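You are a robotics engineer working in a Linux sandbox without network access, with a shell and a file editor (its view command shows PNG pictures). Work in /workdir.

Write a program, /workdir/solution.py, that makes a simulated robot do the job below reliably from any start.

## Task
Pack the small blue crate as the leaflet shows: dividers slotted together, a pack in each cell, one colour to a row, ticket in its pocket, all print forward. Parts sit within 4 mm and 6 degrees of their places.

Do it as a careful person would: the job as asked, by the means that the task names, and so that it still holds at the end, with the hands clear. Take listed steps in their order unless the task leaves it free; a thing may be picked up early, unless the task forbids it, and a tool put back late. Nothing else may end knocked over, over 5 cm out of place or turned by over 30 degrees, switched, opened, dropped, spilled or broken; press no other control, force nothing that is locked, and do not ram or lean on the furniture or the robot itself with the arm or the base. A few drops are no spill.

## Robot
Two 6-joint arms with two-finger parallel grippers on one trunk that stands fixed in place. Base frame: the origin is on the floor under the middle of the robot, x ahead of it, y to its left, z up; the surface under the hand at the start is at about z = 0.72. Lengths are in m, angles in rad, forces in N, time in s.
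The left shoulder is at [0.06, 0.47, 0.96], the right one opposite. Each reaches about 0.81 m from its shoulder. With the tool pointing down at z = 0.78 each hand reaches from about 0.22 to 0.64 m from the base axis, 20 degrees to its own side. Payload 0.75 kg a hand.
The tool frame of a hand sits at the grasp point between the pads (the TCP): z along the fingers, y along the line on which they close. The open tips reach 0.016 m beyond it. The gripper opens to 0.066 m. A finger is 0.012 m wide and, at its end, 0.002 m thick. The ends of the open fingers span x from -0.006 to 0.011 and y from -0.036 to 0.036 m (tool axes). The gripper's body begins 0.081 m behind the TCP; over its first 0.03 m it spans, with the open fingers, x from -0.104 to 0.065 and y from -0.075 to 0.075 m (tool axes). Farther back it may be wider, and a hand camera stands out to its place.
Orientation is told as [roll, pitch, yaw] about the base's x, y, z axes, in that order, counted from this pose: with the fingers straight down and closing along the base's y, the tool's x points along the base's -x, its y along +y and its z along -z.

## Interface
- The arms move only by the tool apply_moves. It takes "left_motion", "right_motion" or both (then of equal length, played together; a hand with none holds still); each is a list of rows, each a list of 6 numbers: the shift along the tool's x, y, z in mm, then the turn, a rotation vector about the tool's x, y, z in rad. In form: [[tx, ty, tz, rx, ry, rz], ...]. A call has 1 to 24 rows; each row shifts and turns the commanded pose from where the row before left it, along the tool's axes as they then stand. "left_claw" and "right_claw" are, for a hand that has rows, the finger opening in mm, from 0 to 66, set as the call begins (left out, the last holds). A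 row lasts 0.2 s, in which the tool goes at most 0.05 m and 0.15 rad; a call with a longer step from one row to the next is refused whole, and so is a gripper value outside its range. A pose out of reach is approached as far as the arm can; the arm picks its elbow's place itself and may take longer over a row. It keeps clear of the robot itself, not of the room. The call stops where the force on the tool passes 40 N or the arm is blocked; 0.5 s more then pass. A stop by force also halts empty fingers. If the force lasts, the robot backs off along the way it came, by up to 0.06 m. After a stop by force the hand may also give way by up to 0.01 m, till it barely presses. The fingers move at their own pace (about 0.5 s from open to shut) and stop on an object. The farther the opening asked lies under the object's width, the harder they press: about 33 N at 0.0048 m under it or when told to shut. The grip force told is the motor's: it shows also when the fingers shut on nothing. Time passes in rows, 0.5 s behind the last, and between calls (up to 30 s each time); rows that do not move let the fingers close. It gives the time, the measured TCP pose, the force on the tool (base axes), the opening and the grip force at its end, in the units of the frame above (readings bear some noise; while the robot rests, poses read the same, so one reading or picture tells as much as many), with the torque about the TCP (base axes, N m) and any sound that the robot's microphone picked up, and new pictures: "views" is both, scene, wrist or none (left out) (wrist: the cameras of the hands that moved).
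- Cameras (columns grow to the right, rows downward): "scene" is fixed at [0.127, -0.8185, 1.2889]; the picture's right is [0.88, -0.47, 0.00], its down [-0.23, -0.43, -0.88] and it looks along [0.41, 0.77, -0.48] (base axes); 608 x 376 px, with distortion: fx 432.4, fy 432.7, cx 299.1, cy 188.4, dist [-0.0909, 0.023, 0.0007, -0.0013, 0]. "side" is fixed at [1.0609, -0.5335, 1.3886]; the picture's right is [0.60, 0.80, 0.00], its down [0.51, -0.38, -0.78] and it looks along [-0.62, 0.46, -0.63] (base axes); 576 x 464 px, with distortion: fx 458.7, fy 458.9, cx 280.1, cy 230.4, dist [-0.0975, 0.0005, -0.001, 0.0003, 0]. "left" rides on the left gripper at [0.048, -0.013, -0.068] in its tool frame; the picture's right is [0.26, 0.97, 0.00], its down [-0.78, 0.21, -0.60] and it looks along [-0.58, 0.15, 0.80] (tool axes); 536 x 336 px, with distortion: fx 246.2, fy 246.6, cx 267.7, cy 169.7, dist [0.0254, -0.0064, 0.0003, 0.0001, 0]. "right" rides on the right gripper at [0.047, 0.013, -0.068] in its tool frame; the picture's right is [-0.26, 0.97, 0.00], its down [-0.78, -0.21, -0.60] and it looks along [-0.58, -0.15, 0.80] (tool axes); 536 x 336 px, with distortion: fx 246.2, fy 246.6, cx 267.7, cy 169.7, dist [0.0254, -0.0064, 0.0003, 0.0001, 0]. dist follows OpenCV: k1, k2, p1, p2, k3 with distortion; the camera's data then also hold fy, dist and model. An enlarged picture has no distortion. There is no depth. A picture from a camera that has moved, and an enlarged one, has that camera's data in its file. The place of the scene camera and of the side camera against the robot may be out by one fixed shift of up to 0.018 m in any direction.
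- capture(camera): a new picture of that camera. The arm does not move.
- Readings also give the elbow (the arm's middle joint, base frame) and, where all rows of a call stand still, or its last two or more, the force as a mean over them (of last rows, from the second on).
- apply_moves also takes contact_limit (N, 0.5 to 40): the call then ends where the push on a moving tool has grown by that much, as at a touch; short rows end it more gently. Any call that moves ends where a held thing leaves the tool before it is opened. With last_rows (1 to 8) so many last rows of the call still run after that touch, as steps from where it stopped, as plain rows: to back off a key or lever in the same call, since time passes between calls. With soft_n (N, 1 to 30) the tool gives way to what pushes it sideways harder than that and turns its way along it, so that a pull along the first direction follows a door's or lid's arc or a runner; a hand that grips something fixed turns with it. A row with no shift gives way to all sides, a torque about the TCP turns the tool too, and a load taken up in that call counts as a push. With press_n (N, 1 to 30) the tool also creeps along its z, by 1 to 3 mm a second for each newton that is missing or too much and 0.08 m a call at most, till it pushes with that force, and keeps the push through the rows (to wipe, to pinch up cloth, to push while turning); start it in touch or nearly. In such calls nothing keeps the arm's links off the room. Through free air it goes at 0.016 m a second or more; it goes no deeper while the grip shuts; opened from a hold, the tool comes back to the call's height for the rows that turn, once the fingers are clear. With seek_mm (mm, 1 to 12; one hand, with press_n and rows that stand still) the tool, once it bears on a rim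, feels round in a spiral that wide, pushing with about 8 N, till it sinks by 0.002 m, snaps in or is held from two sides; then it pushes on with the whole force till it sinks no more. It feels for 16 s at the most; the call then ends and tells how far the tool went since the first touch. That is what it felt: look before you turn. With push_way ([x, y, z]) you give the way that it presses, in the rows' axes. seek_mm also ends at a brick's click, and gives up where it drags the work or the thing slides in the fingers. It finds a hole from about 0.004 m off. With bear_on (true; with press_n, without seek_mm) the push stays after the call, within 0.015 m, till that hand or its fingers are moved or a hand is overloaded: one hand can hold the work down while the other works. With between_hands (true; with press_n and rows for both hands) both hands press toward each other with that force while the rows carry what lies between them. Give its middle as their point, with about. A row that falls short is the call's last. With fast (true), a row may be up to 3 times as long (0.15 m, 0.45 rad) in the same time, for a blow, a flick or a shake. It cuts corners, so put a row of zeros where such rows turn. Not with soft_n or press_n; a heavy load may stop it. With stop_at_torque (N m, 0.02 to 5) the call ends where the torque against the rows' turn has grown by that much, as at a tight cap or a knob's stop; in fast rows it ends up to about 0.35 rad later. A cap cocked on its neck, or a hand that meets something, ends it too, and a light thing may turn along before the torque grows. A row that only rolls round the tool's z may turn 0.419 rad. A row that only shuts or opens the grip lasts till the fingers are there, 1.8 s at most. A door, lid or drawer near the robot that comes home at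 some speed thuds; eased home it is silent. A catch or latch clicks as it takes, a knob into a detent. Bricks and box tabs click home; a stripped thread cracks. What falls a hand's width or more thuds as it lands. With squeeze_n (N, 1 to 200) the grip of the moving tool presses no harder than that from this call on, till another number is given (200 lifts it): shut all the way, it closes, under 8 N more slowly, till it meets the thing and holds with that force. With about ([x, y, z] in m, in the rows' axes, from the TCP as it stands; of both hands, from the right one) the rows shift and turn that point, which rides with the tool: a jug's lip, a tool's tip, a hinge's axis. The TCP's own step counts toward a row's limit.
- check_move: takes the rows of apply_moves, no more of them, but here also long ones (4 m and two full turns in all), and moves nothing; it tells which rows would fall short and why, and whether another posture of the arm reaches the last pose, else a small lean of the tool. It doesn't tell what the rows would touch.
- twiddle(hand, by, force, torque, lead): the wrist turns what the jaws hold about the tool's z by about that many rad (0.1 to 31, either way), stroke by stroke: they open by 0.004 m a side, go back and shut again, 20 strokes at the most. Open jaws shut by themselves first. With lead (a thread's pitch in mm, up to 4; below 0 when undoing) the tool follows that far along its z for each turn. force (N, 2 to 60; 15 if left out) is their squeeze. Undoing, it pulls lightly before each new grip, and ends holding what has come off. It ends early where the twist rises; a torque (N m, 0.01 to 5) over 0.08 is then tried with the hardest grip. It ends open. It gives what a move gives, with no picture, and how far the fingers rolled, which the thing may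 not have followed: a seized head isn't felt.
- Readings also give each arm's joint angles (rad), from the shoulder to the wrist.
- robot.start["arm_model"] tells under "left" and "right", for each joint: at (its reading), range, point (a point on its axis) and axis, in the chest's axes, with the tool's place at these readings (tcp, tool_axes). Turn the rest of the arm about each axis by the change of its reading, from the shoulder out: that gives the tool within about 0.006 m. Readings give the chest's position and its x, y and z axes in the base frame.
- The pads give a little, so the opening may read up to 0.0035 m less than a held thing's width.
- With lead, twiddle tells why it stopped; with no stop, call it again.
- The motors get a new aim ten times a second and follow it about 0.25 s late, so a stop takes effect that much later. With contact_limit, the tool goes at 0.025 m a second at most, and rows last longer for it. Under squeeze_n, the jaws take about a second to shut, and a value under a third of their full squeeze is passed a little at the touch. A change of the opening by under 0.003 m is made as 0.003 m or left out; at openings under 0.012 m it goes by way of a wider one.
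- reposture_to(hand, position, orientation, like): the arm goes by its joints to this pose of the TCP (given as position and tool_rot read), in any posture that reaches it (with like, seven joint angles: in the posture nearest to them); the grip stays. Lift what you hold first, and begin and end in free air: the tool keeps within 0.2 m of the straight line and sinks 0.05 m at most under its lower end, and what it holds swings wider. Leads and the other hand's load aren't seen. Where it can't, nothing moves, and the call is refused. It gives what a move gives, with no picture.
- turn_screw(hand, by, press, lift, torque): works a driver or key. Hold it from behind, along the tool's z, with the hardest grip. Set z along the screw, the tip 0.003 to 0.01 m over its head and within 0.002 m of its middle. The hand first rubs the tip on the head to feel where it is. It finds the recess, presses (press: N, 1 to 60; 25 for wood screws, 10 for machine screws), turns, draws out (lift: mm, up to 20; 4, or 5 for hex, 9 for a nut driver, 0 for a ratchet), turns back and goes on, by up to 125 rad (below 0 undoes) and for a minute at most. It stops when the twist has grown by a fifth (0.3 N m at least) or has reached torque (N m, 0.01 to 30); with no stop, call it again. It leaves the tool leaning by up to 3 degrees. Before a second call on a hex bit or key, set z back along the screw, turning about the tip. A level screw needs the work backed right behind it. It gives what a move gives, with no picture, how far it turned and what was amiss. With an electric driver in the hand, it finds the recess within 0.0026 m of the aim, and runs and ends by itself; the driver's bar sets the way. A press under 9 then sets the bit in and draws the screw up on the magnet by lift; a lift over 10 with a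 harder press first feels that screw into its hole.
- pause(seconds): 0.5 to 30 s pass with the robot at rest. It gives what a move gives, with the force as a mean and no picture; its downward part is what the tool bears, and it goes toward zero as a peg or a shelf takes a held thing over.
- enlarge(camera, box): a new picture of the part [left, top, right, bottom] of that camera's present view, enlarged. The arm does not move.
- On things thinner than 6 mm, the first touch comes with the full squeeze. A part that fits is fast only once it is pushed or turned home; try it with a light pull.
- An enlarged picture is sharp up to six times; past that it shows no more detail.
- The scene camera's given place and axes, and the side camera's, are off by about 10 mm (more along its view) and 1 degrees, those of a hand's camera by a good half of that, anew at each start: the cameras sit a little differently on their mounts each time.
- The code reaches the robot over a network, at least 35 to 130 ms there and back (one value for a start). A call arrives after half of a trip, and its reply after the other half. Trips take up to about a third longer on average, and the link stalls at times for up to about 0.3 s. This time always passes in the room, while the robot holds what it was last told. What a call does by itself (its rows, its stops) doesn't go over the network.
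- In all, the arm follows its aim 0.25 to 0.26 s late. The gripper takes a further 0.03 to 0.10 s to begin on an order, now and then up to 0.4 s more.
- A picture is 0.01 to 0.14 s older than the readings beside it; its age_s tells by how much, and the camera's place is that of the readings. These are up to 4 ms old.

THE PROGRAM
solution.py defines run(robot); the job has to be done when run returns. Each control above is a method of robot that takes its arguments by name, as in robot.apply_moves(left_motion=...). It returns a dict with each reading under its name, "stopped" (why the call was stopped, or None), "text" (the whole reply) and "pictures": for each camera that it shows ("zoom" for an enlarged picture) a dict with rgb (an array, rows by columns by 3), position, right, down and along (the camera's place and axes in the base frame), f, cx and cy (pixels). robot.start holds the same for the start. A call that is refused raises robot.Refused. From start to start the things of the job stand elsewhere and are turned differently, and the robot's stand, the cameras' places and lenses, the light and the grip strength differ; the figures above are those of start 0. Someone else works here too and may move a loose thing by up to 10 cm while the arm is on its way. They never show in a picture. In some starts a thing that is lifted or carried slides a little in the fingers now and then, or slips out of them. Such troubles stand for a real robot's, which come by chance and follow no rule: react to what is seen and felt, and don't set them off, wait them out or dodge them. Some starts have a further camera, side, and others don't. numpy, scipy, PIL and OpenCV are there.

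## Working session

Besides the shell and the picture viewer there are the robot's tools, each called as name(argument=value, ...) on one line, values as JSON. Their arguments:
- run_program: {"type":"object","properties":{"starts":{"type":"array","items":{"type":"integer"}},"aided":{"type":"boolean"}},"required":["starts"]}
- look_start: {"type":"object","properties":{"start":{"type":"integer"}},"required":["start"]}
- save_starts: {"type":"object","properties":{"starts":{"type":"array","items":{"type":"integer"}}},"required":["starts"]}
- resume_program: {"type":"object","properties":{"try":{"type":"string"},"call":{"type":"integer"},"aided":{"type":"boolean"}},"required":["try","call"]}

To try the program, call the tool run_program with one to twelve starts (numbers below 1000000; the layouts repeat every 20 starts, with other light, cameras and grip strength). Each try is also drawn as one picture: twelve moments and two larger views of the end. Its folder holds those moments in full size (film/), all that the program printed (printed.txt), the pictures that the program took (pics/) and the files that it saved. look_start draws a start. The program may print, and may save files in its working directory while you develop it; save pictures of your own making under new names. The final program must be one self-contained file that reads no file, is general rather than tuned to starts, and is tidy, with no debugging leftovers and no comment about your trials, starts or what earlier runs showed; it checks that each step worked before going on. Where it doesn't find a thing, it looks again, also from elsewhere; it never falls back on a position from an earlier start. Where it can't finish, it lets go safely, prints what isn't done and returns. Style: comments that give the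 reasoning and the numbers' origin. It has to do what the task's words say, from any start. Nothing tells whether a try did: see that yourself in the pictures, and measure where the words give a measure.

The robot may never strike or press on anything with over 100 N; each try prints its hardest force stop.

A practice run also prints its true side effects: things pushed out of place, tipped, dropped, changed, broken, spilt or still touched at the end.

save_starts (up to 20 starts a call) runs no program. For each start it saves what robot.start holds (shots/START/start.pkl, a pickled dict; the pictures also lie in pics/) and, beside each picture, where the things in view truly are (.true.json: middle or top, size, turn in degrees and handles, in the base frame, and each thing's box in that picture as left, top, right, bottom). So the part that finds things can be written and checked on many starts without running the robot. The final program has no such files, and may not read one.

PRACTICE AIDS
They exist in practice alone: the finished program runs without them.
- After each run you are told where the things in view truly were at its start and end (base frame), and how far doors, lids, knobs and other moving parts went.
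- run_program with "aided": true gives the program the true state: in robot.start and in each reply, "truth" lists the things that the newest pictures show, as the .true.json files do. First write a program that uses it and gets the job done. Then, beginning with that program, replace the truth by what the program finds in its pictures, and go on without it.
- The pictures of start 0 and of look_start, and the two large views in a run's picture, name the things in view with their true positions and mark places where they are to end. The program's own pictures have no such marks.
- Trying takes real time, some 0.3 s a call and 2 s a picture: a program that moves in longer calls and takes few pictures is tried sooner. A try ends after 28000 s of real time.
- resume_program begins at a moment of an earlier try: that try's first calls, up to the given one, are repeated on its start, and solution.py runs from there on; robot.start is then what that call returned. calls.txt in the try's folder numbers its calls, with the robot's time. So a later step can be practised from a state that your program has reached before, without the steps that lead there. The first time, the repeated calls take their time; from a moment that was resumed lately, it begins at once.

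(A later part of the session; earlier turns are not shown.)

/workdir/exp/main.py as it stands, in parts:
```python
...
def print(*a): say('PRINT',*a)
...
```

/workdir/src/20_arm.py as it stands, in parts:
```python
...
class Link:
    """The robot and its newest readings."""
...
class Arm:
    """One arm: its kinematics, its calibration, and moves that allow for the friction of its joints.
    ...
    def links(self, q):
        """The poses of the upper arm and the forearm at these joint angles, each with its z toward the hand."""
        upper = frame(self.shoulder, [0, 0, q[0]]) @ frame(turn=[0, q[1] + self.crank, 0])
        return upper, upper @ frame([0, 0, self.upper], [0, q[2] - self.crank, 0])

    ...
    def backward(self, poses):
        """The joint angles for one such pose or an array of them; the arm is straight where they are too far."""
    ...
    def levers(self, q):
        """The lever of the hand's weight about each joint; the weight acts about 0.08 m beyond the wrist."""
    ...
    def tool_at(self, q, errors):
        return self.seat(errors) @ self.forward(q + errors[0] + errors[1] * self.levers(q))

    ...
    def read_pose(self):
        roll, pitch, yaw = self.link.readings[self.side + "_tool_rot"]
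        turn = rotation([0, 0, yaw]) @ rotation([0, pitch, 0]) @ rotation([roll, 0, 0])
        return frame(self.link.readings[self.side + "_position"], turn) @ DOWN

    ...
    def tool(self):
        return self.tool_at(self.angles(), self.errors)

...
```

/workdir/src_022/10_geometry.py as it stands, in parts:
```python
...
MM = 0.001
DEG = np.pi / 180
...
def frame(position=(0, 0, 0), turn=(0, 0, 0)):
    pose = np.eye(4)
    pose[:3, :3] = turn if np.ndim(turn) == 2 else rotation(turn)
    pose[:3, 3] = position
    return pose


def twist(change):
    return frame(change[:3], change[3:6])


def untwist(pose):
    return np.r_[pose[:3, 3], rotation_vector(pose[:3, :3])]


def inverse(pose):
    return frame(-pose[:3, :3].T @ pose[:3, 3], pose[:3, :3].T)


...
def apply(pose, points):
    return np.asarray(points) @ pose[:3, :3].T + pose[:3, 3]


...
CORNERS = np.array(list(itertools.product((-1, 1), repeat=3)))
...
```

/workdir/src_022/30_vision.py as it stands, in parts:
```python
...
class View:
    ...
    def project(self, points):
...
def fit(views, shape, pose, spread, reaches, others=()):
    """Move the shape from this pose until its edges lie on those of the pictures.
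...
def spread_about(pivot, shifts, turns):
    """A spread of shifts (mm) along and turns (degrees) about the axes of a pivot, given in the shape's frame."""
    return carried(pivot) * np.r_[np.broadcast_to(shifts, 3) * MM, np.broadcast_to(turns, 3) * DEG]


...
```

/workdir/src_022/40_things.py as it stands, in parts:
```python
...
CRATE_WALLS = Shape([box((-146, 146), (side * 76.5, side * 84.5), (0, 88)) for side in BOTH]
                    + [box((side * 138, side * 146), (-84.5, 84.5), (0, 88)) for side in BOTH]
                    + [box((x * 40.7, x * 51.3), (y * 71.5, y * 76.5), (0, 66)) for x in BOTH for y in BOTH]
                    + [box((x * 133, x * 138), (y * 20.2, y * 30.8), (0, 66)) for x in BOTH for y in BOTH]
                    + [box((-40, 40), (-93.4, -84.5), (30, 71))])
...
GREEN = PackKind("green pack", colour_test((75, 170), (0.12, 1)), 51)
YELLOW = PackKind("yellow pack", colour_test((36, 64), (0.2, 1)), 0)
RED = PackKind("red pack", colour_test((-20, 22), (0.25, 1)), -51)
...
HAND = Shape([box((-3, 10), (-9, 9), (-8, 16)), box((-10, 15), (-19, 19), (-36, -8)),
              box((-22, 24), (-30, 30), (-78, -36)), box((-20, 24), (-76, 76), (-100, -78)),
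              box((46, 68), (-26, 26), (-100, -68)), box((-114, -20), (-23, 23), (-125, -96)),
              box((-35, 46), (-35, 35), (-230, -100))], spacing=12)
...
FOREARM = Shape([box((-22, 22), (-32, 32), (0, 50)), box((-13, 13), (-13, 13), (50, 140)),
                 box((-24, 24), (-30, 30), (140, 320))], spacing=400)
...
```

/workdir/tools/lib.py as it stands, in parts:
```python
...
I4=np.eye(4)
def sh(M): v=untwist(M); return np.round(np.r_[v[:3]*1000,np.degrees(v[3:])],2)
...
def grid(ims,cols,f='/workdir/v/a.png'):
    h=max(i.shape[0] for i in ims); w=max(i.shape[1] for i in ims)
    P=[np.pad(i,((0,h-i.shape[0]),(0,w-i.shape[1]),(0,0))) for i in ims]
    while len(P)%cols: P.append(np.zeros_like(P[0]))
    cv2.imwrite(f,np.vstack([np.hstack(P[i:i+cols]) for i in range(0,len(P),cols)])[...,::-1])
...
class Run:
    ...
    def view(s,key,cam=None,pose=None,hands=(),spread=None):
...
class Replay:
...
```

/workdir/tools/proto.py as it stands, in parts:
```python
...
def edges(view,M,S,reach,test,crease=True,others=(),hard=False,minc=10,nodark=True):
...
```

```bash
cd /workdir; sed -n 154,185p runs/024_start269/log.txt | cut -c1-190; cd tools; cat > z6.py <<'E'
from lib import *
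R=Run('024_start269')
for f in R.fits:
    if f['shape']=='GREEN.shape' and f['n'] in(653,769,819): print(f['n'],f['reaches'],round(f['share'],2),f['count'],sh(inverse(f['pose'])@f['out']))
print([(k,v[0]) for k,v in R.D['views'].items() if 640<k[0]<770])
E
python z6.py
```

```text
[653] red pack right from 360.2 118.6 727.3 -0.1 -0.1 -86.6 to -92.0 -51.0 6.0 0.0 0.0 0.0 grip 5.9 0.0 126.1 0.0 -144.0 0.0
[659]    stands -0.7 0.3 -0.4 0.0 0.1 0.1 0.97 0.92/76
[667]    held 4.6 0.2 159.9 0.1 -1.2 -0.1 | grip 0.9 0.0 -1.3 0.0 0.6 0.0 0.76 0.62/80 0.72/48 0.70/671 room 0.41
[670]    held 4.3 -2.5 93.5 -0.1 -1.1 -0.0 | grip 0.7 0.0 -0.9 0.0 1.5 0.0 0.82 0.71/85 0.79/15 0.69/664 room 0.49
[674]    held 0.3 -0.1 93.2 -0.1 -0.0 0.1 | grip -0.0 0.0 -1.6 0.0 1.5 0.0 0.80 0.64/86 0.79/15 0.72/691 room 0.50
[677]    held 0.1 -0.1 61.1 -0.1 0.0 -0.2 | grip -0.5 0.0 -1.7 0.0 1.4 0.0 0.78 0.71/82 0.74/17 0.70/669 room 0.46
[681]    held -0.9 0.2 8.2 -0.1 0.5 0.1 | grip 0.5 0.0 -1.9 0.0 0.7 0.0 0.87 0.81/88 0.81/48 0.70/666 room 0.40
[686]    stands -2.0 0.6 -0.1 0.0 -0.6 0.8 0.66 0.51/122
[687]    judged red pack OFF -3.2 1.1 -0.0 -0.0 -0.1 0.9 0.66 0.51/122
[687] red pack right from 491.1 -71.8 726.0 0.1 -0.1 166.4 to -92.0 -51.0 6.0 0.0 0.0 0.0 grip 4.1 0.0 127.1 0.0 -156.0 0.0
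[692]    stands 0.5 -0.1 -0.0 0.0 -0.0 -0.0 0.67 0.52/124
[696]    held -2.1 1.0 7.4 0.1 -0.2 0.7 | grip -1.1 0.0 1.5 0.0 -0.0 0.0 0.76 0.55/89 0.93/40 0.71/621 room 0.36
[699]    held 0.5 -0.9 9.9 -0.0 -0.5 0.2 | grip 0.5 0.0 2.7 0.0 0.3 0.0 0.73 0.52/84 0.63/39 0.71/615 room 0.36
[704]    stands -3.2 0.1 0.2 -0.0 0.9 -0.0 0.69 0.45/128
[705]    judged red pack ok -1.7 0.1 0.1 -0.0 0.4 0.2 0.69 0.45/128
[705] red pack left from 271.1 216.5 727.2 0.0 -0.1 -80.3 to 0.0 -51.0 6.0 0.0 0.0 0.0 grip 4.1 0.0 127.1 0.0 -156.0 0.0
[711]    stands 0.1 -0.3 -0.2 -0.1 0.0 -0.2 0.75 0.73/50
[717]    held -0.1 0.2 157.8 0.7 0.8 -0.1 | grip -0.0 0.0 -1.1 0.0 0.3 0.0 0.90 0.68/97 0.69/170 0.82/665 room 0.14
[720]    held -0.7 1.7 95.1 0.2 0.1 0.1 | grip 0.4 0.0 -1.2 0.0 0.4 0.0 0.83 0.66/89 0.63/104 0.81/706 room 0.34
[723]    held 0.2 -0.4 59.6 -0.4 0.0 -0.4 | grip 0.3 0.0 -0.9 0.0 0.3 0.0 0.87 0.74/91 0.61/82 0.80/709 room 0.36
[726]    held 0.5 1.5 7.7 -0.1 -0.1 -0.2 | grip 0.9 0.0 -1.7 0.0 0.2 0.0 0.82 0.64/65 0.38/45 0.81/720 room 0.31
[731]    stands 1.5 -1.7 0.3 0.1 0.2 0.2 0.73 0.57/109
[732]    judged red pack ok 1.9 -0.3 0.3 0.0 0.0 0.0 0.73 0.57/109
[732] red pack left from 425.3 234.0 727.4 0.0 -0.1 -81.8 to 92.0 -51.0 6.0 0.0 0.0 0.0 grip 0.0 0.0 128.0 0.0 180.0 0.0
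[735]    stands 2.0 -0.3 -0.3 -0.2 0.1 -0.2 0.79 0.72/64
[741]    held -0.3 -2.3 164.1 1.7 1.6 0.2 | grip 0.9 0.0 -1.9 0.0 0.4 0.0 0.79 0.49/84 0.81/56 0.80/687 room 0.19
[744]    held -0.5 0.7 90.5 -0.0 0.0 -0.3 | grip 0.1 0.0 -2.3 0.0 0.5 0.0 0.76 0.49/78 0.46/60 0.82/721 room 0.35
[747]    held -1.0 -0.7 64.6 -0.1 0.1 0.3 | grip -0.2 0.0 -1.2 0.0 0.5 0.0 0.71 0.49/72 0.42/52 0.81/713 room 0.41
[750]    held -0.2 0.7 7.7 0.0 0.0 0.2 | grip -0.2 0.0 -3.0 0.0 0.5 0.0 0.80 0.66/59 0.32/26 0.82/727 room 0.37
[755]    stands -0.2 -0.1 0.6 0.0 0.0 -0.1 0.80 0.64/121
[756]    judged red pack ok -0.3 0.8 0.6 0.0 0.1 0.1 0.80 0.64/121
[756] inspect
653 (7.5, 4, 2) 0.72 297 [-0.42  1.25  0.57  0.12 -0.05  0.07]
653 (7.5, 4, 2) 0.72 297 [-0.04 -0.83  0.51  0.11 -0.15  0.39]
653 (7.5, 4, 2) 0.72 238 [-1.31  0.97  0.37  0.14 -0.11  0.49]
769 (7.5, 4, 2) 0.71 284 [-0.57  1.33  0.83  0.08  0.08  0.01]
769 (7.5, 4, 2) 0.74 296 [-0.27 -0.77  0.45  0.11 -0.1   0.43]
769 (7.5, 4, 2) 0.25 69 [-2.34  0.71 -0.47 -0.01  0.06 -0.71]
819 (7.5, 4, 2) 0.7 283 [-0.69  1.26  0.64  0.08  0.12  0.02]
819 (7.5, 4, 2) 0.77 311 [-0.03 -0.75  0.51  0.07 -0.02  0.32]
819 (7.5, 4, 2) 0.26 75 [-2.32  2.73  0.62  0.01  0.1  -1.12]
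[((644, 'right'), 'right'), ((646, 'right'), 'right'), ((650, 'left'), 'left'), ((652, 'left'), 'left'), ((659, 'right'), 'right'), ((666, 'right'), 'right'), ((667, 'zoom'), 'left'), ((669, 'right'), 'right'), ((670, 'zoom'), 'left'), ((673, 'right'), 'right'), ((674, 'zoom'), 'left'), ((676, 'right'), 'right'), ((677, 'zoom'), 'left'), ((680, 'right'), 'right'), ((681, 'zoom'), 'left'), ((685, 'right'), 'right'), ((686, 'zoom'), 'left'), ((691, 'right'), 'right'), ((692, 'zoom'), 'left'), ((695, 'right'), 'right'), ((696, 'zoom'), 'left'), ((698, 'right'), 'right'), ((699, 'zoom'), 'left'), ((703, 'right'), 'right'), ((704, 'zoom'), 'left'), ((711, 'left'), 'left'), ((716, 'left'), 'left'), ((717, 'zoom'), 'right'), ((719, 'left'), 'left'), ((720, 'zoom'), 'right'), ((722, 'left'), 'left'), ((723, 'zoom'), 'right'), ((725, 'left'), 'left'), ((726, 'zoom'), 'right'), ((730, 'left'), 'left'), ((731, 'zoom'), 'right'), ((735, 'left'), 'left'), ((740, 'left'), 'left'), ((741, 'zoom'), 'right'), ((743, 'left'), 'left'), ((744, 'zoom'), 'right'), ((746, 'left'), 'left'), ((747, 'zoom'), 'right'), ((749, 'left'), 'left'), ((750, 'zoom'), 'right'), ((754, 'left'), 'left'), ((755, 'zoom'), 'right'), ((760, 'right'), 'right'), ((762, 'right'), 'right'), ((766, 'left'), 'left'), ((768, 'left'), 'left')]
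```

```bash
cd /workdir/tools; cat > z7.py <<'E'
from lib import *
R=Run('024_start269'); C=R.D['states'][-1]['crate']
ks=[k for k,v in R.D['views'].items() if 660<k[0]<770 and v[0]=='scene']
ims=[]
for k in ks:
    v=R.view(k); p=v.project(apply(C,[0.07,0.02,0.14])).astype(int); x=np.clip(p[0]-140,0,v.size[0]-280); y=np.clip(p[1]-130,0,v.size[1]-220)
    im=v.rgb[y:y+220,x:x+280].astype(np.uint8).copy(); cv2.putText(im,str(k[0]),(3,14),0,.5,(0,255,255),1); ims.append(im)
grid(ims,5); print(len(ims))
E
python z7.py
```

```text
Traceback (most recent call last):
  File "/workdir/tools/z7.py", line 8, in <module>
    grid(ims,5); print(len(ims))
    ~~~~^^^^^^^
  File "/workdir/tools/lib.py", line 19, in grid
    h=max(i.shape[0] for i in ims); w=max(i.shape[1] for i in ims)
ValueError: max() iterable argument is empty
```

View /workdir/v/a.png

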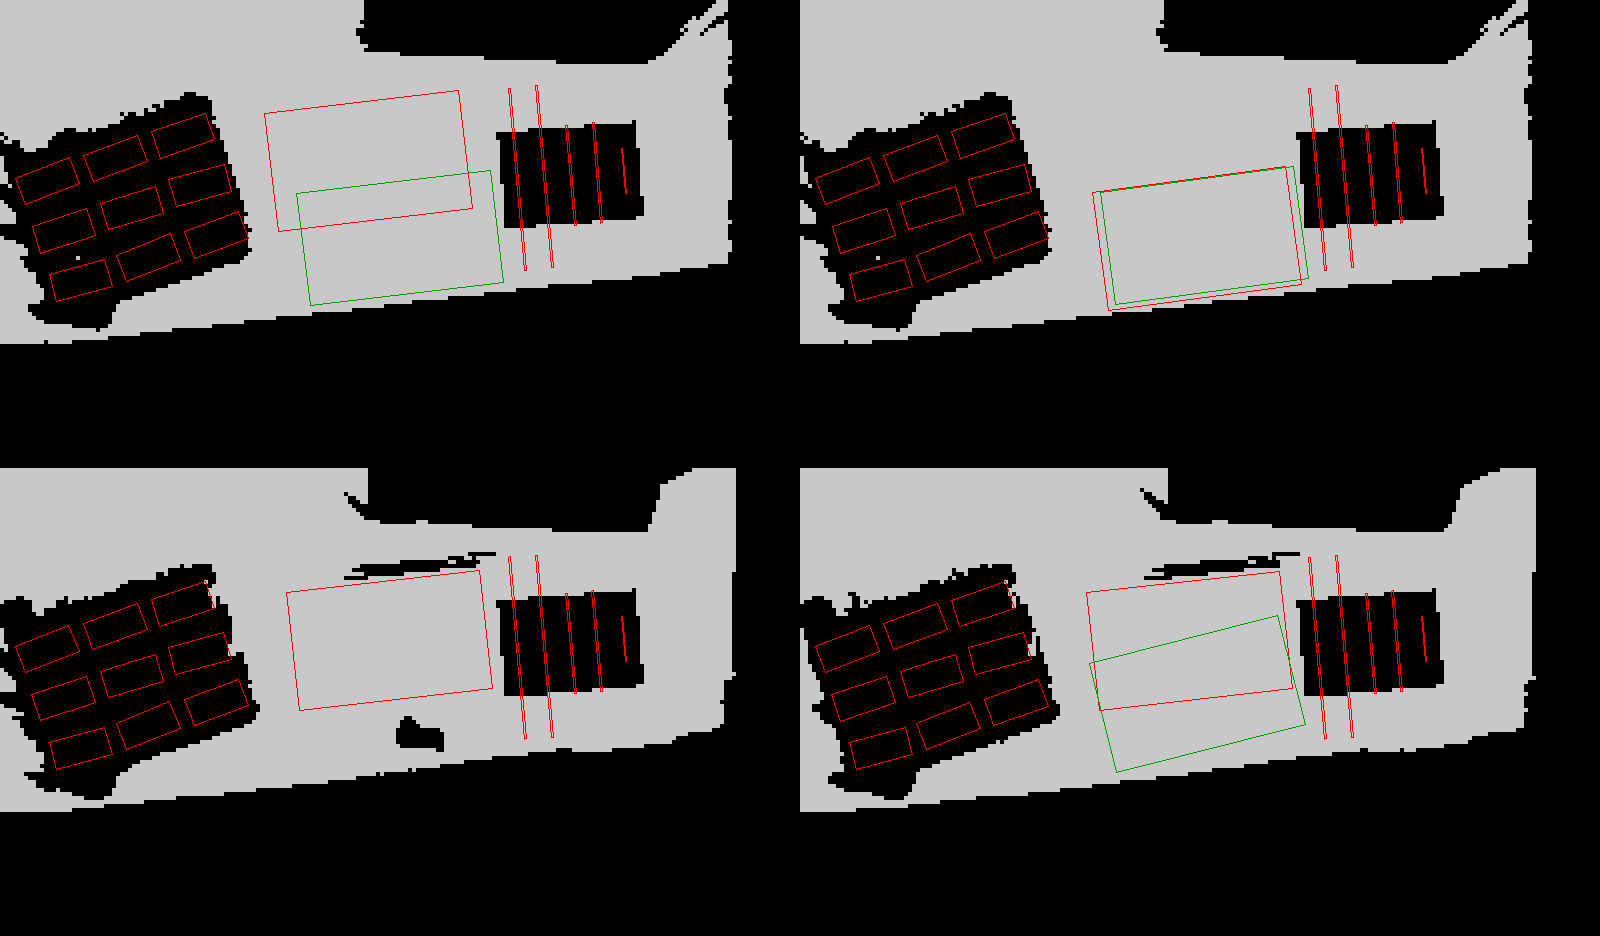

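```bash
cd /workdir/tools; grep fixed ../runs/024_start269/log.txt; cat > z7.py <<'E'
from lib import *
R=Run('024_start269'); C=R.D['states'][-1]['crate']
ks=[k for k,v in R.D['views'].items() if 660<k[0]<770 and (k[1]=='zoom' or k[0]>756)]
ims=[]; H=C@GREEN.homes[2]
for k in ks:
    v=R.view(k); P=v.project(apply(C,[0.06,0.02,0.14]+CORNERS*[.08,.07,.05])); c=(P.min(0)+P.max(0))/2; s=300/np.ptp(P,axis=0).max()
    im=cv2.warpAffine(v.rgb.astype(np.uint8),np.array([[s,0,150-s*c[0]],[0,s,120-s*c[1]]]),(300,240),flags=cv2.INTER_CUBIC)
    for p in v.project(apply(H,[[-.0433,0,.136],[.0433,0,.136]])): cv2.circle(im,(int(150+s*(p[0]-c[0])),int(120+s*(p[1]-c[1]))),2,(255,0,255),-1)
    cv2.putText(im,str(k[0])+v.camera,(3,14),0,.5,(0,255,255),1); ims.append(im)
grid(ims,6); print(len(ims))
E
python z7.py
```

```text
[55] fixed scene False 0.52 55
[207] fixed scene False 0.52 55
24
```

View /workdir/v/a.png

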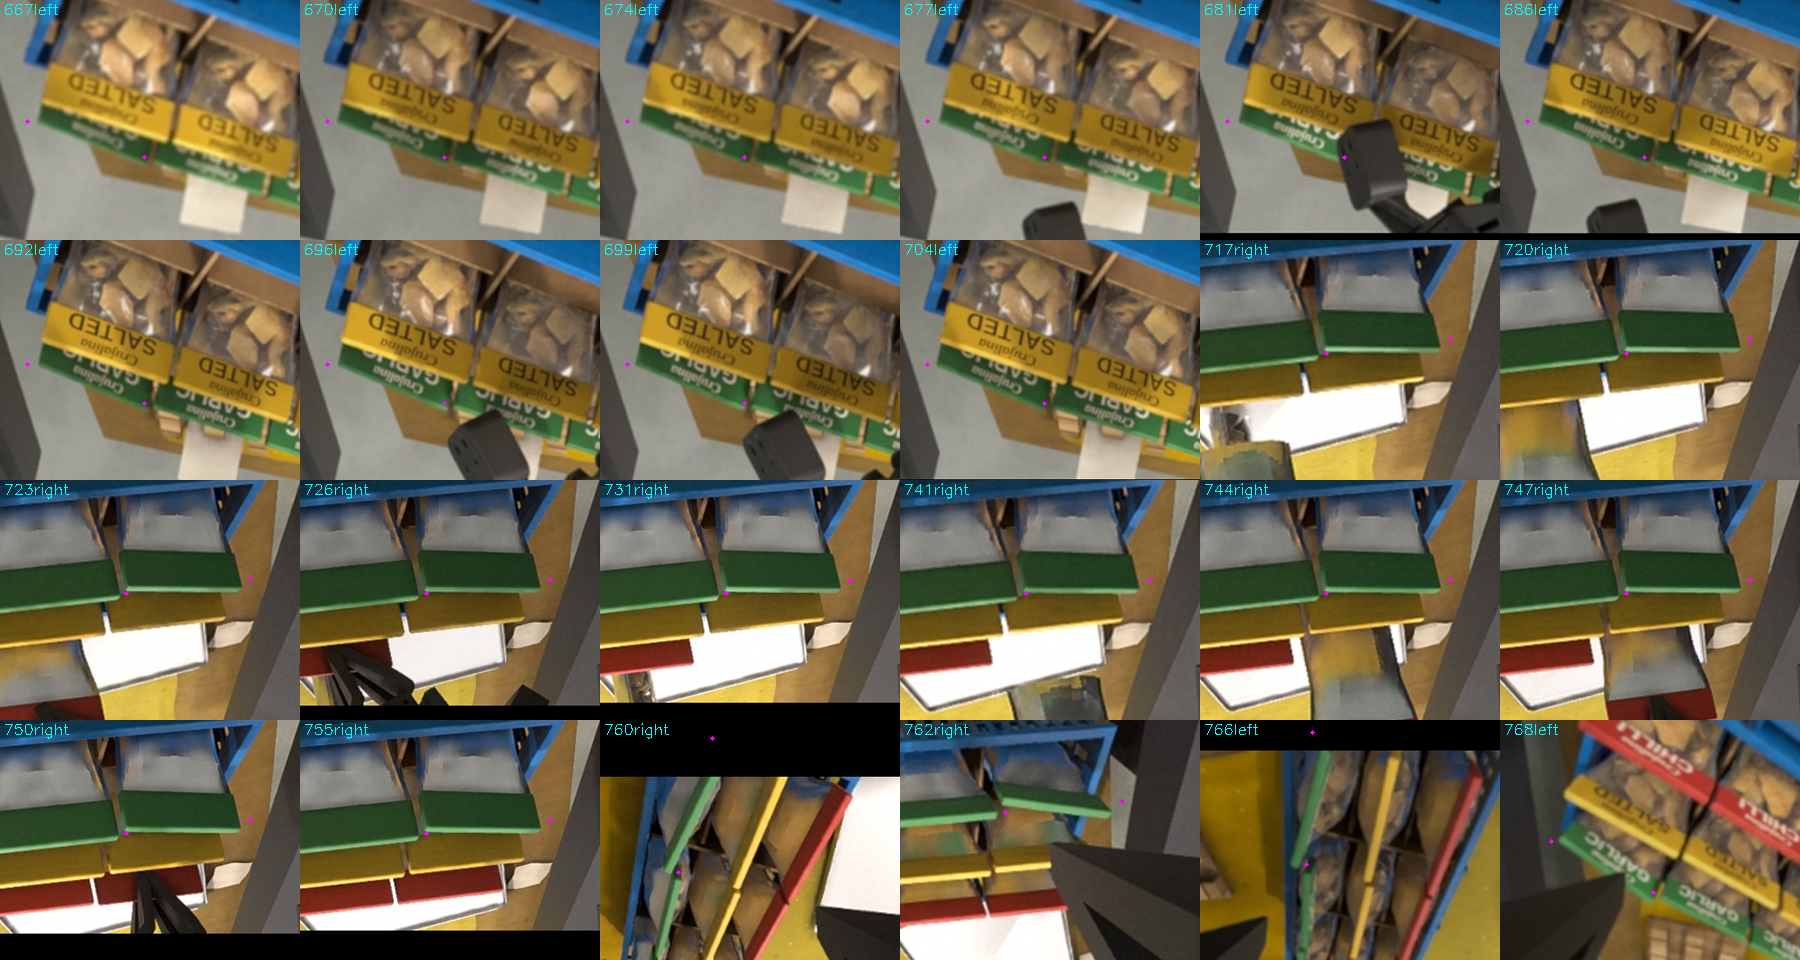

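```bash
cd /workdir/tools; cat > clr.py <<'E'
from lib import *
def dist(shape,P):
    d=np.maximum(shape.boxes[:,:3]-P[:,None],P[:,None]-shape.boxes[:,3:6]); return (np.linalg.norm(np.maximum(d,0),axis=2)+np.minimum(d.max(2),0)).min(0)
def paths(R):
    "per call: side, list of true joint angles along it"
    L=Link(Replay(R)); arms={h:Arm(L,h) for h in('right','left')}
    for h,a in arms.items(): a.errors=R.D['states'][-1]['arms'][h][0]
    for n,name,k,r in R.calls:
        if name=='apply_moves':
            h='left' if 'left_motion' in k else 'right'; a=arms[h]; P=[a.read_pose()]
            for row in k[h+'_motion']: P.append(P[-1]@twist(np.multiply(row,[MM]*3+[1]*3)))
            L.readings.update(r); e=untwist(inverse(P[-1])@a.read_pose())
            yield n,a,[a.backward(p@twist(e*min(i/3,1))) for i,p in enumerate(P)],r
if __name__=='__main__':
    R=Run(sys.argv[1]); n0,n1=int(sys.argv[2]),int(sys.argv[3]); S=[s for s in R.D['states'] if s['n']<=n0][-1]
    P=apply(S['crate']@eval(sys.argv[4]),GREEN.shape.edges[:,:3])
    for n,a,Q,r in paths(R):
        if n0<=n<=n1:
            D=np.array([np.r_[dist(HAND,apply(inverse(a.tool_at(q,a.errors)),P)),dist(FOREARM,apply(inverse(a.links(q+a.errors[0]+a.errors[1]*a.levers(q))[1]),P))] for q in Q])/MM
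            print(n,a.side,len(Q),D.min(0).round(0),'row',D.min(1).argmin(),'end',D[-1].min().round(0),r[a.side+'_contact_force'],sh(a.tool()))
E
python clr.py 024_start269 641 668 "GREEN.homes[2]"; grep -E "green pack (ok|OFF)|inspect|red pack (left|right)|yellow pack (left|right)" ../runs/024_start249/log.txt | cut -c1-170
```

```text
641 left 25 [143. 159. 178. 217. 235. 222. 233. 410. 368. 317.] row 0 end 553.0 [-4.7, 0.2, -2.1] [ 290.86  453.47 1048.87  -51.18 -168.44   -1.17]
642 left 11 [581. 576. 571. 553. 620. 566. 588. 687. 683. 641.] row 0 end 649.0 [-0.2, 0.9, -1.6] [ 320.64  551.57 1059.45   -0.11 -179.9     0.91]
643 right 20 [154. 176. 202. 244. 231. 269. 264. 474. 422. 340.] row 15 end 158.0 [1.4, 2.2, 0.8] [ 270.66 -131.   1035.92  -26.6   165.48    9.12]
645 right 17 [153. 176. 203. 244. 231. 268. 263. 448. 420. 339.] row 3 end 184.0 [-0.6, -0.6, -1.6] [ 379.77 -214.27 1035.19 -120.65  123.99   18.27]
647 right 19 [184. 204. 230. 271. 275. 289. 293. 452. 425. 362.] row 0 end 441.0 [1.8, -0.3, -0.3] [ 319.36 -549.74 1059.93    0.06  179.76    0.55]
648 left 21 [159. 180. 205. 246. 236. 272. 267. 422. 387. 347.] row 15 end 170.0 [-1.5, 7.7, -4.1] [ 269.19  -55.16 1040.85   26.89  165.54   -9.81]
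649 left 5 [170. 191. 216. 257. 246. 283. 278. 429. 395. 358.] row 3 end 170.0 [2.7, -4.8, 1.9] [ 269.28  -55.36 1040.76   26.79  165.43   -9.75]
651 left 17 [170. 191. 216. 257. 246. 283. 278. 429. 395. 358.] row 0 end 224.0 [6.0, -7.3, 3.3] [ 379.79   28.04 1033.98  120.5   124.6   -18.14]
653 left 19 [224. 240. 260. 297. 318. 304. 317. 453. 435. 389.] row 0 end 649.0 [-0.7, 0.5, -0.7] [ 318.54  551.4  1059.75   -0.29 -179.9     0.72]
654 left 22 [606. 626. 647. 649. 688. 675. 694. 689. 710. 698.] row 21 end 606.0 [-0.8, -0.6, -1.6] [ 368.51  457.78 1091.2   101.39   94.19  -46.91]
655 right 5 [449. 451. 455. 443. 479. 496. 488. 531. 548. 529.] row 3 end 443.0 [-0.9, 0.9, -0.7] [ 319.46 -550.06 1060.63    0.06  179.64    0.99]
656 right 25 [140. 158. 176. 211. 235. 175. 223. 265. 271. 262.] row 13 end 185.0 [-7.4, -10.7, -3.0] [ 361.56  110.09 1011.26 -103.53 -109.39  -34.35]
657 right 3 [277. 268. 254. 254. 325. 184. 255. 263. 269. 260.] row 1 end 189.0 [-2.1, -2.0, -0.6] [ 361.06  110.39 1014.18 -102.98 -109.62  -34.7 ]
658 right 15 [215. 197. 176. 165. 242.  88. 162. 263. 228. 197.] row 10 end 97.0 [-4.5, -4.7, -2.0] [ 359.54   91.72  911.21 -102.92 -109.99  -33.17]
660 right 12 [212. 190. 163. 150. 226.  73. 145. 217. 180. 153.] row 3 end 83.0 [-2.2, -4.1, -1.4] [ 362.33  111.94  853.43 -103.17 -109.74  -33.41]
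661 right 7 [232. 208. 175. 156. 232.  80. 147. 216. 179. 151.] row 1 end 84.0 [-3.2, -5.5, -1.0] [ 361.73  112.85  853.33 -103.16 -109.66  -33.42]
662 right 5 [234. 210. 179. 161. 238.  84. 154. 223. 188. 161.] row 3 end 84.0 [-1.0, -0.7, -0.2] [ 361.73  112.94  853.54 -103.12 -109.58  -33.57]
663 right 20 [234. 210. 179. 161. 238.  84. 154. 224. 188. 161.] row 0 end 184.0 [-2.3, -3.6, -3.0] [ 360.69  111.36 1010.76 -102.55 -109.24  -34.52]
664 right 25 [118. 139. 163. 196. 214. 180. 219. 266. 271. 261.] row 21 end 125.0 [8.1, 12.1, 1.7] [ 350.22 -128.46  999.72   96.26 -119.91   28.98]
665 right 19 [125. 142. 163. 203. 221. 177. 223. 290. 286. 274.] row 0 end 177.0 [-1.1, -2.4, -2.5] [ 479.93  -65.31 1007.43  166.12  -21.03   52.98]
668 right 12 [173. 161. 146. 143. 214. 109. 152. 285. 252. 221.] row 6 end 118.0 [-2.3, -3.6, -3.0] [480.77 -65.72 940.83 165.77 -20.83  54.54]
[324] inspect
[418] inspect
[487]    judged green pack ok 0.3 1.2 0.2 -0.1 0.0 -0.0 0.88 0.78/260
[544]    judged green pack ok -0.6 -0.9 0.3 -0.1 -0.0 -0.2 0.91 0.82/268
[600]    judged green pack ok 0.2 -0.4 0.4 -0.1 0.0 0.2 0.88 0.72/257
[600] inspect
[614]    judged green pack ok 0.3 2.2 0.4 0.0 0.0 -0.1 0.81 0.70/389
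[614]    judged green pack ok -0.5 -0.1 0.4 0.1 -0.0 -0.2 0.84 0.76/440
[614]    judged green pack ok 0.1 0.3 0.4 0.1 -0.0 0.2 0.86 0.77/337
[614] yellow pack right from 284.5 109.6 726.5 0.0 0.0 -82.1 to -92.0 0.0 6.0 0.0 0.0 0.0 grip 4.1 0.0 127.1 0.0 -156.0 0.0
[650] yellow pack left from 338.8 331.6 726.2 0.1 -0.0 -83.6 to 0.0 0.0 6.0 0.0 0.0 0.0 grip 5.9 0.0 126.1 0.0 -144.0 0.0
[686] yellow pack left from 416.9 338.9 725.1 -0.1 -0.1 -80.9 to 92.0 0.0 6.0 0.0 0.0 0.0 grip 4.1 0.0 127.1 0.0 -156.0 0.0
[715] inspect
[729]    judged green pack ok 0.3 2.2 0.4 0.1 0.1 -0.2 0.81 0.76/413
[729]    judged green pack ok -0.4 -0.1 0.4 0.1 -0.0 -0.3 0.86 0.81/448
[729]    judged green pack ok 0.2 0.3 0.4 0.1 -0.0 0.1 0.87 0.80/343
[729] red pack right from 362.0 118.1 726.3 -0.1 -0.1 -86.7 to -92.0 -51.0 6.0 0.0 0.0 0.0 grip 5.9 0.0 126.1 0.0 -144.0 0.0
[764] red pack left from 272.8 216.0 726.5 -0.2 -0.1 -80.5 to 0.0 -51.0 6.0 0.0 0.0 0.0 grip 4.1 0.0 127.1 0.0 -156.0 0.0
[801] red pack left from 428.2 233.3 726.4 0.0 0.1 -82.1 to 92.0 -51.0 6.0 0.0 0.0 0.0 grip 0.0 0.0 128.0 0.0 180.0 0.0
[832] inspect
[846]    judged green pack ok 0.4 2.2 0.5 0.1 -0.0 -0.0 0.82 0.76/394
[846]    judged green pack ok -0.4 -0.0 0.4 0.1 -0.0 -0.3 0.87 0.81/452
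[846]    judged green pack ok -1.2 0.6 0.4 0.1 -0.0 -3.2 0.86 0.79/338
[889] inspect
[903]    judged green pack ok 0.3 2.2 0.5 0.0 0.0 -0.1 0.82 0.77/394
[903]    judged green pack ok -0.4 -0.0 0.5 0.1 -0.0 -0.3 0.85 0.80/447
[903]    judged green pack ok -1.2 0.6 0.5 0.1 -0.0 -3.2 0.84 0.76/330
```

```bash
cd /workdir/tools; python clr.py 024_start269 700 717 "GREEN.homes[2]"; echo; python clr.py 024_start249 758 776 "GREEN.homes[2]"
```

```text
700 right 5 [161. 143. 125. 109. 186.  85. 118. 252. 213. 178.] row 0 end 85.0 [-1.7, -2.2, 0.0] [484.9  -68.61 855.23 172.14 -21.71  36.37]
701 right 12 [156. 143. 125. 109. 187.  85. 118. 252. 214. 179.] row 0 end 124.0 [6.2, 6.9, 1.6] [476.56 -65.62 914.26 172.13 -21.68  36.14]
702 right 5 [166. 155. 142. 144. 212. 124. 158. 276. 250. 226.] row 3 end 124.0 [-4.2, -4.5, -1.7] [476.46 -65.92 914.36 172.08 -21.7   36.12]
705 right 9 [166. 155. 142. 144. 212. 124. 158. 276. 250. 226.] row 0 end 209.0 [-6.3, -7.7, -4.2] [ 485.13  -69.71 1014.59  172.06  -21.9    37.31]
706 right 22 [186. 196. 208. 235. 278. 209. 248. 286. 293. 282.] row 3 end 427.0 [-3.7, 0.7, -2.5] [ 367.91 -516.63 1081.56 -103.22   97.78   43.85]
707 right 5 [427. 449. 474. 516. 521. 526. 535. 534. 560. 553.] row 0 end 427.0 [1.1, -0.2, -0.3] [ 367.91 -516.63 1081.56 -103.22   97.78   43.85]
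708 left 5 [529. 548. 570. 607. 620. 615. 628. 683. 699. 679.] row 0 end 529.0 [-1.9, -0.3, -1.5] [ 369.9   368.55 1090.4   102.52   96.56  -44.51]
709 left 17 [350. 341. 330. 335. 401. 257. 330. 570. 506. 366.] row 11 end 263.0 [-1.6, 0.7, -1.3] [ 270.26  212.62 1010.82 -103.3  -122.61  -22.29]
710 left 14 [314. 300. 282. 279. 349. 194. 269. 535. 459. 291.] row 9 end 198.0 [0.4, -0.8, -0.2] [ 273.23  203.81  916.61 -103.35 -122.82  -21.9 ]
712 left 12 [306. 289. 267. 262. 333. 177. 251. 513. 434. 264.] row 3 end 180.0 [-0.4, 0.1, -0.6] [ 272.03  212.74  854.04 -103.59 -122.31  -22.24]
713 left 5 [316. 298. 273. 267. 337. 180. 254. 518. 438. 268.] row 3 end 180.0 [1.5, -1.3, 0.1] [ 271.93  212.54  854.03 -103.46 -122.41  -22.2 ]
714 left 20 [314. 298. 273. 267. 337. 180. 254. 518. 438. 268.] row 0 end 264.0 [2.1, -1.0, -0.7] [ 272.15  211.82 1012.03 -103.38 -122.56  -22.05]
715 left 23 [157. 163. 173. 199. 235. 193. 221. 390. 353. 302.] row 18 end 167.0 [4.5, -9.8, 1.7] [ 392.03  -43.21 1006.64  170.37  -21.78   37.86]

758 right 5 [157. 136. 112.  92. 172.  78. 101. 257. 210. 163.] row 0 end 78.0 [-0.6, -2.7, 0.4] [482.36 -66.07 859.28 165.75 -21.93  53.34]
759 right 12 [146. 131. 112.  93. 172.  78. 101. 257. 211. 163.] row 0 end 102.0 [-2.1, -4.3, -1.3] [461.67 -61.91 916.29 165.61 -21.68  53.22]
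760 right 5 [153. 141. 126. 122. 192. 102. 136. 290. 250. 211.] row 3 end 102.0 [1.6, 2.5, 0.9] [461.67 -62.01 916.19 165.61 -21.68  53.22]
764 right 9 [153. 141. 126. 122. 192. 102. 136. 290. 250. 211.] row 0 end 180.0 [0.3, -0.1, -0.5] [ 484.42  -65.65 1010.7   165.2   -21.97   53.48]
765 right 22 [180. 186. 193. 217. 266. 180. 227. 298. 292. 280.] row 0 end 429.0 [-1.5, 1.4, -2.0] [ 368.46 -512.36 1086.06 -102.82   98.04   43.97]
766 right 5 [429. 450. 476. 517. 522. 529. 537. 537. 562. 555.] row 0 end 429.0 [-1.3, 0.9, -0.9] [ 368.67 -512.46 1086.37 -102.94   98.04   43.82]
767 left 5 [607. 626. 649. 688. 700. 691. 707. 694. 721. 721.] row 0 end 607.0 [-0.5, 0.6, -0.1] [ 366.33  459.6  1093.89  101.31   94.18  -46.63]
768 left 19 [347. 338. 327. 332. 399. 256. 328. 567. 503. 367.] row 14 end 262.0 [-2.0, 3.0, -1.4] [ 273.48  212.31 1012.08 -103.52 -122.71  -22.06]
769 left 15 [310. 296. 279. 276. 347. 192. 266. 533. 457. 291.] row 9 end 195.0 [0.6, 0.6, 0.1] [ 274.34  204.23  916.41 -103.74 -122.66  -21.48]
771 left 12 [300. 283. 262. 258. 328. 172. 246. 510. 430. 260.] row 4 end 175.0 [1.0, 0.0, -0.8] [ 272.67  210.84  854.32 -103.99 -122.2   -21.91]
772 left 5 [310. 292. 268. 262. 332. 175. 249. 515. 435. 265.] row 0 end 175.0 [-0.7, -0.3, 0.0] [ 272.77  210.84  854.32 -103.99 -122.2   -21.91]
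773 left 20 [307. 291. 268. 262. 332. 175. 249. 515. 435. 265.] row 0 end 259.0 [-0.9, 1.2, -2.5] [ 273.01  209.38 1010.55 -103.94 -122.23  -21.88]
774 left 23 [161. 167. 177. 203. 239. 196. 225. 390. 355. 307.] row 17 end 171.0 [3.7, -8.1, 2.2] [ 394.43  -40.29 1010.34  170.1   -22.21   37.66]
```

```bash
cd /workdir/tools; cat > z8.py <<'E'
from clr import *
for name,n1 in(('024_start269',715),('024_start249',774)):
    R=Run(name); C=R.D['states'][-1]['crate']; G=twist(np.r_[4.1*MM,0,127.1*MM,0,-156*DEG,0])
    for n,a,Q,r in paths(R):
        if n==n1:
            for i,q in enumerate(Q):
                P=inverse(C)@a.tool_at(q,a.errors)@inverse(G); print(i,sh(P).round(0),(apply(P,RED.solid.corners)[:,2].min()/MM).round(0),q.round(2))
            print(r['text'][:600])
E
python z8.py
```

```text
0 [ 188. -272.  165.    0.    0.  114.] 165.0 [-0.97  0.18  1.57  0.14  1.81  0.45]
1 [ 173. -266.  157.   -0.   -0.  107.] 156.0 [-0.97  0.22  1.53  0.18  1.79  0.56]
2 [ 160. -261.  153.   -0.   -0.  101.] 153.0 [-0.98  0.25  1.5   0.22  1.76  0.67]
3 [ 147. -254.  150.   -0.   -1.   94.] 149.0 [-0.98  0.28  1.47  0.25  1.74  0.78]
4 [ 133. -247.  150.   -1.   -1.   87.] 149.0 [-0.99  0.31  1.43  0.28  1.72  0.89]
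5 [ 119. -238.  149.   -1.   -0.   80.] 149.0 [-1.    0.34  1.39  0.31  1.7   1.  ]
6 [ 105. -228.  149.   -1.   -0.   74.] 149.0 [-1.01  0.37  1.34  0.34  1.68  1.11]
7 [  91. -216.  149.   -1.   -0.   67.] 149.0 [-1.01  0.4   1.29  0.36  1.65  1.21]
8 [  78. -204.  149.   -1.   -0.   60.] 149.0 [-1.02  0.43  1.24  0.38  1.63  1.32]
9 [  65. -190.  149.   -1.    0.   53.] 149.0 [-1.03  0.47  1.19  0.39  1.6   1.43]
10 [  53. -175.  149.   -1.    0.   47.] 148.0 [-1.03  0.5   1.13  0.4   1.57  1.54]
11 [  42. -159.  149.   -0.    0.   40.] 148.0 [-1.04  0.54  1.08  0.4   1.55  1.65]
12 [  33. -141.  148.   -0.    0.   33.] 148.0 [-1.05  0.57  1.01  0.39  1.52  1.76]
13 [  24. -124.  148.   -0.    0.   26.] 148.0 [-1.06  0.61  0.95  0.38  1.5   1.87]
14 [  16. -106.  148.   -0.    0.   20.] 148.0 [-1.06  0.65  0.88  0.36  1.48  1.98]
15 [  9. -87. 148.   0.   0.  13.] 148.0 [-1.07  0.7   0.8   0.34  1.47  2.1 ]
16 [  4. -68. 148.   0.   0.   6.] 147.0 [-1.07  0.75  0.7   0.32  1.47  2.22]
17 [  1. -50. 147.   0.   0.  -0.] 147.0 [-1.08  0.81  0.59  0.29  1.49  2.34]
18 [  1. -50. 147.   0.   0.  -0.] 147.0 [-1.08  0.81  0.59  0.29  1.49  2.34]
19 [  1. -50. 147.   0.   0.  -0.] 147.0 [-1.08  0.81  0.59  0.29  1.49  2.34]
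20 [  1. -50. 147.   0.   0.  -0.] 147.0 [-1.08  0.81  0.59  0.29  1.49  2.34]
21 [  1. -50. 147.   0.   0.  -0.] 147.0 [-1.08  0.81  0.59  0.29  1.49  2.34]
22 [ -1. -50. 160.   1.   1.  -0.] 158.0 [-1.08  0.79  0.6   0.29  1.48  2.33]
time_s: 1543.2
left_position: [0.3938, -0.0342, 1.0001]
left_tool_rot: [-0.002, 0.395, 2.883]
left_contact_force: [4.5, -9.8, 1.7]
left_moment: [0.08, 0.09, -0.01]
left_grip_width: 0.0029
left_grip_force: 33.2
left_joint angles: [1.08, 0.791, 0.0, 0.595, -0.29, 1.485, -2.335]
left_elbow: [0.1801, 0.245, 1.1289]
right_position: [0.3651, -0.5158, 1.082]
right_tool_rot: [0.025, -0.808, 1.614]
right_contact_force: [0.0, -0.3, 0.1]
right_moment: [0.0, 0.02, 0.02]
right_grip_width: 0.0659
right_grip_force: 0.0
right_joint angles: [-0.539, 0.04, 0.0, 1.656, 0.674, 1.906, -2.091]
right_elbow: [0.1214,
0 [ 191. -266.  163.    0.   -0.  114.] 163.0 [-0.97  0.18  1.57  0.14  1.81  0.45]
1 [ 177. -260.  155.   -0.   -0.  108.] 155.0 [-0.97  0.23  1.53  0.18  1.79  0.56]
2 [ 163. -255.  154.   -1.   -0.  101.] 154.0 [-0.98  0.25  1.49  0.22  1.77  0.67]
3 [ 150. -249.  152.   -1.   -1.   94.] 152.0 [-0.98  0.28  1.46  0.25  1.75  0.78]
4 [ 136. -242.  152.   -1.   -0.   87.] 152.0 [-0.99  0.31  1.42  0.29  1.73  0.89]
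5 [ 121. -234.  152.   -1.   -0.   81.] 152.0 [-1.    0.34  1.37  0.32  1.71  1.  ]
6 [ 107. -224.  152.   -1.   -0.   74.] 152.0 [-1.01  0.37  1.33  0.34  1.69  1.11]
7 [  93. -213.  152.   -1.   -0.   67.] 152.0 [-1.01  0.4   1.28  0.36  1.66  1.22]
8 [  80. -201.  152.   -1.   -0.   60.] 152.0 [-1.02  0.43  1.23  0.38  1.63  1.32]
9 [  67. -188.  152.   -1.    0.   54.] 152.0 [-1.03  0.46  1.18  0.39  1.61  1.43]
10 [  55. -174.  152.   -0.    0.   47.] 152.0 [-1.03  0.49  1.13  0.4   1.58  1.54]
11 [  44. -158.  152.   -0.    0.   40.] 152.0 [-1.04  0.53  1.07  0.4   1.55  1.65]
12 [  35. -141.  151.   -0.    0.   33.] 151.0 [-1.04  0.56  1.01  0.39  1.53  1.76]
13 [  25. -123.  151.   -0.    0.   27.] 151.0 [-1.05  0.6   0.95  0.38  1.5   1.88]
14 [  17. -106.  152.    0.    0.   20.] 151.0 [-1.06  0.64  0.88  0.36  1.49  1.99]
15 [ 11. -87. 152.   0.   0.  13.] 151.0 [-1.06  0.68  0.8   0.34  1.48  2.11]
16 [  5. -69. 152.   0.   0.   7.] 151.0 [-1.07  0.73  0.71  0.31  1.47  2.22]
17 [  2. -51. 151.   0.   0.  -0.] 151.0 [-1.07  0.79  0.6   0.28  1.49  2.35]
18 [  2. -51. 151.   0.   0.  -0.] 151.0 [-1.07  0.79  0.6   0.28  1.49  2.35]
19 [  2. -51. 151.   0.   0.  -0.] 151.0 [-1.07  0.79  0.6   0.28  1.49  2.35]
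20 [  2. -51. 151.   0.   0.  -0.] 151.0 [-1.07  0.79  0.6   0.28  1.49  2.35]
21 [  2. -51. 151.   0.   0.  -0.] 151.0 [-1.07  0.79  0.6   0.28  1.49  2.35]
22 [  1. -51. 163.   1.   1.   0.] 162.0 [-1.07  0.77  0.61  0.28  1.48  2.34]
time_s: 1497.1
left_position: [0.3952, -0.0308, 1.007]
left_tool_rot: [0.009, 0.394, 2.887]
left_contact_force: [3.7, -8.1, 2.2]
left_moment: [0.18, 0.04, 0.05]
left_grip_width: 0.0034
left_grip_force: 24.1
left_joint angles: [1.073, 0.77, 0.0, 0.607, -0.281, 1.484, -2.34]
left_elbow: [0.1801, 0.2489, 1.134]
right_position: [0.3665, -0.5111, 1.0892]
right_tool_rot: [0.03, -0.803, 1.602]
right_contact_force: [1.2, -0.5, 0.7]
right_moment: [0.06, 0.05, 0.05]
right_grip_width: 0.066
right_grip_force: 0.1
right_joint angles: [-0.527, 0.03, 0.0, 1.644, 0.681, 1.911, -2.056]
right_elbow: [0.1191, -0
```

```bash
cd /workdir/tools; cat > z9.py <<'E'
from lib import *
R=Run(sys.argv[1]); n0,n1=int(sys.argv[2]),int(sys.argv[3]); C=R.D['states'][-1]['crate']; seen=set()
for f in R.fits:
    if n0<=f['n']<=n1 and f['shape']!='CRATE' and f['shape']!='CRATE_HULL':
        C=[p for n,p in f['others'] if n=='CRATE_WALLS'][0]
        for v in f['views']:
            if v[0] in seen: continue
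            seen.add(v[0]); V=R.view(*v); H=C@GREEN.homes[2]
            oth=[(CRATE_WALLS,C)]+[(k.solid,C@h) for k in(GREEN,YELLOW) for h in k.homes if h is not GREEN.homes[2]]
            F=max((fit([V],GREEN.shape,H@frame(turn=[0,0,a*DEG]),spread_about(I4,[2,2,.3],[.1,.1,3]),(7,4,2),oth) for a in(0,-7,-13)),key=lambda F:F.count)
            if F.count>15: print(v[0][0],v[1],'%.2f/%d'%(F.share,F.count),sh(inverse(H)@F.pose)[[0,1,5]])
E
python z9.py 024_start269 645 745; echo; python z9.py 024_start249 729 832 | grep -v -E " (left|right) "
```

```text
644 right 0.87/62 [-1.01  0.25 -0.14]
646 right 0.92/98 [-1.06  0.47  0.32]
650 left 0.49/40 [-0.49  0.51  0.17]
652 left 0.60/43 [-1.52  1.13  0.63]
667 left 0.61/30 [-1.01 -2.22 -5.83]
670 left 0.65/31 [-1.6  -2.32 -6.3 ]
674 left 0.56/28 [-1.42 -2.12 -6.35]
677 left 0.28/22 [-1.53 -1.2  -6.04]
681 left 0.56/35 [ -0.33  -1.42 -13.56]
686 left 0.46/35 [ -0.51  -2.19 -12.88]
692 left 0.66/50 [ -0.49  -1.68 -12.49]
696 left 0.57/42 [ -1.1   -1.41 -13.09]
699 left 0.57/42 [ -0.69  -1.32 -13.37]
704 left 0.71/52 [ -0.42  -1.79 -12.61]
717 right 0.96/104 [ -3.34  -0.96 -12.26]
720 right 0.96/104 [ -3.4   -0.85 -12.32]
723 right 0.97/104 [ -3.49  -0.87 -12.14]
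726 right 0.97/106 [ -3.58  -0.76 -12.07]
731 right 0.98/107 [ -3.56  -0.74 -12.2 ]
740 left 0.44/46 [ -2.81   0.32 -12.55]
741 right 0.94/101 [ -3.33  -0.93 -12.11]
743 left 0.53/56 [ -1.24   0.51 -13.02]
744 right 0.97/105 [ -3.43  -0.81 -12.36]

729 scene 0.96/102 [ 0.31 -0.85 -0.07]
744 scene 0.83/88 [-1.03 -0.56 -2.76]
749 scene 0.92/97 [-0.98 -0.71 -2.94]
753 scene 0.88/93 [-1.01 -0.6  -3.16]
757 scene 0.99/105 [-0.94 -0.49 -3.16]
763 scene 0.97/103 [-0.99 -0.47 -3.54]
777 scene 0.86/91 [-1.04 -0.54 -3.81]
782 scene 0.92/98 [-0.94 -0.76 -3.02]
786 scene 0.94/100 [-0.86 -0.66 -2.84]
790 scene 0.96/102 [-0.99 -0.54 -3.09]
794 scene 0.97/103 [-1.06 -0.45 -3.52]
800 scene 0.99/105 [-0.99 -0.5  -3.1 ]
812 scene 0.84/89 [-0.93 -0.63 -2.75]
817 scene 0.94/100 [-0.84 -0.71 -3.05]
821 scene 0.96/102 [-0.89 -0.59 -3.07]
825 scene 0.98/104 [-0.95 -0.55 -3.05]
831 scene 0.95/101 [-0.93 -0.46 -3.04]
```

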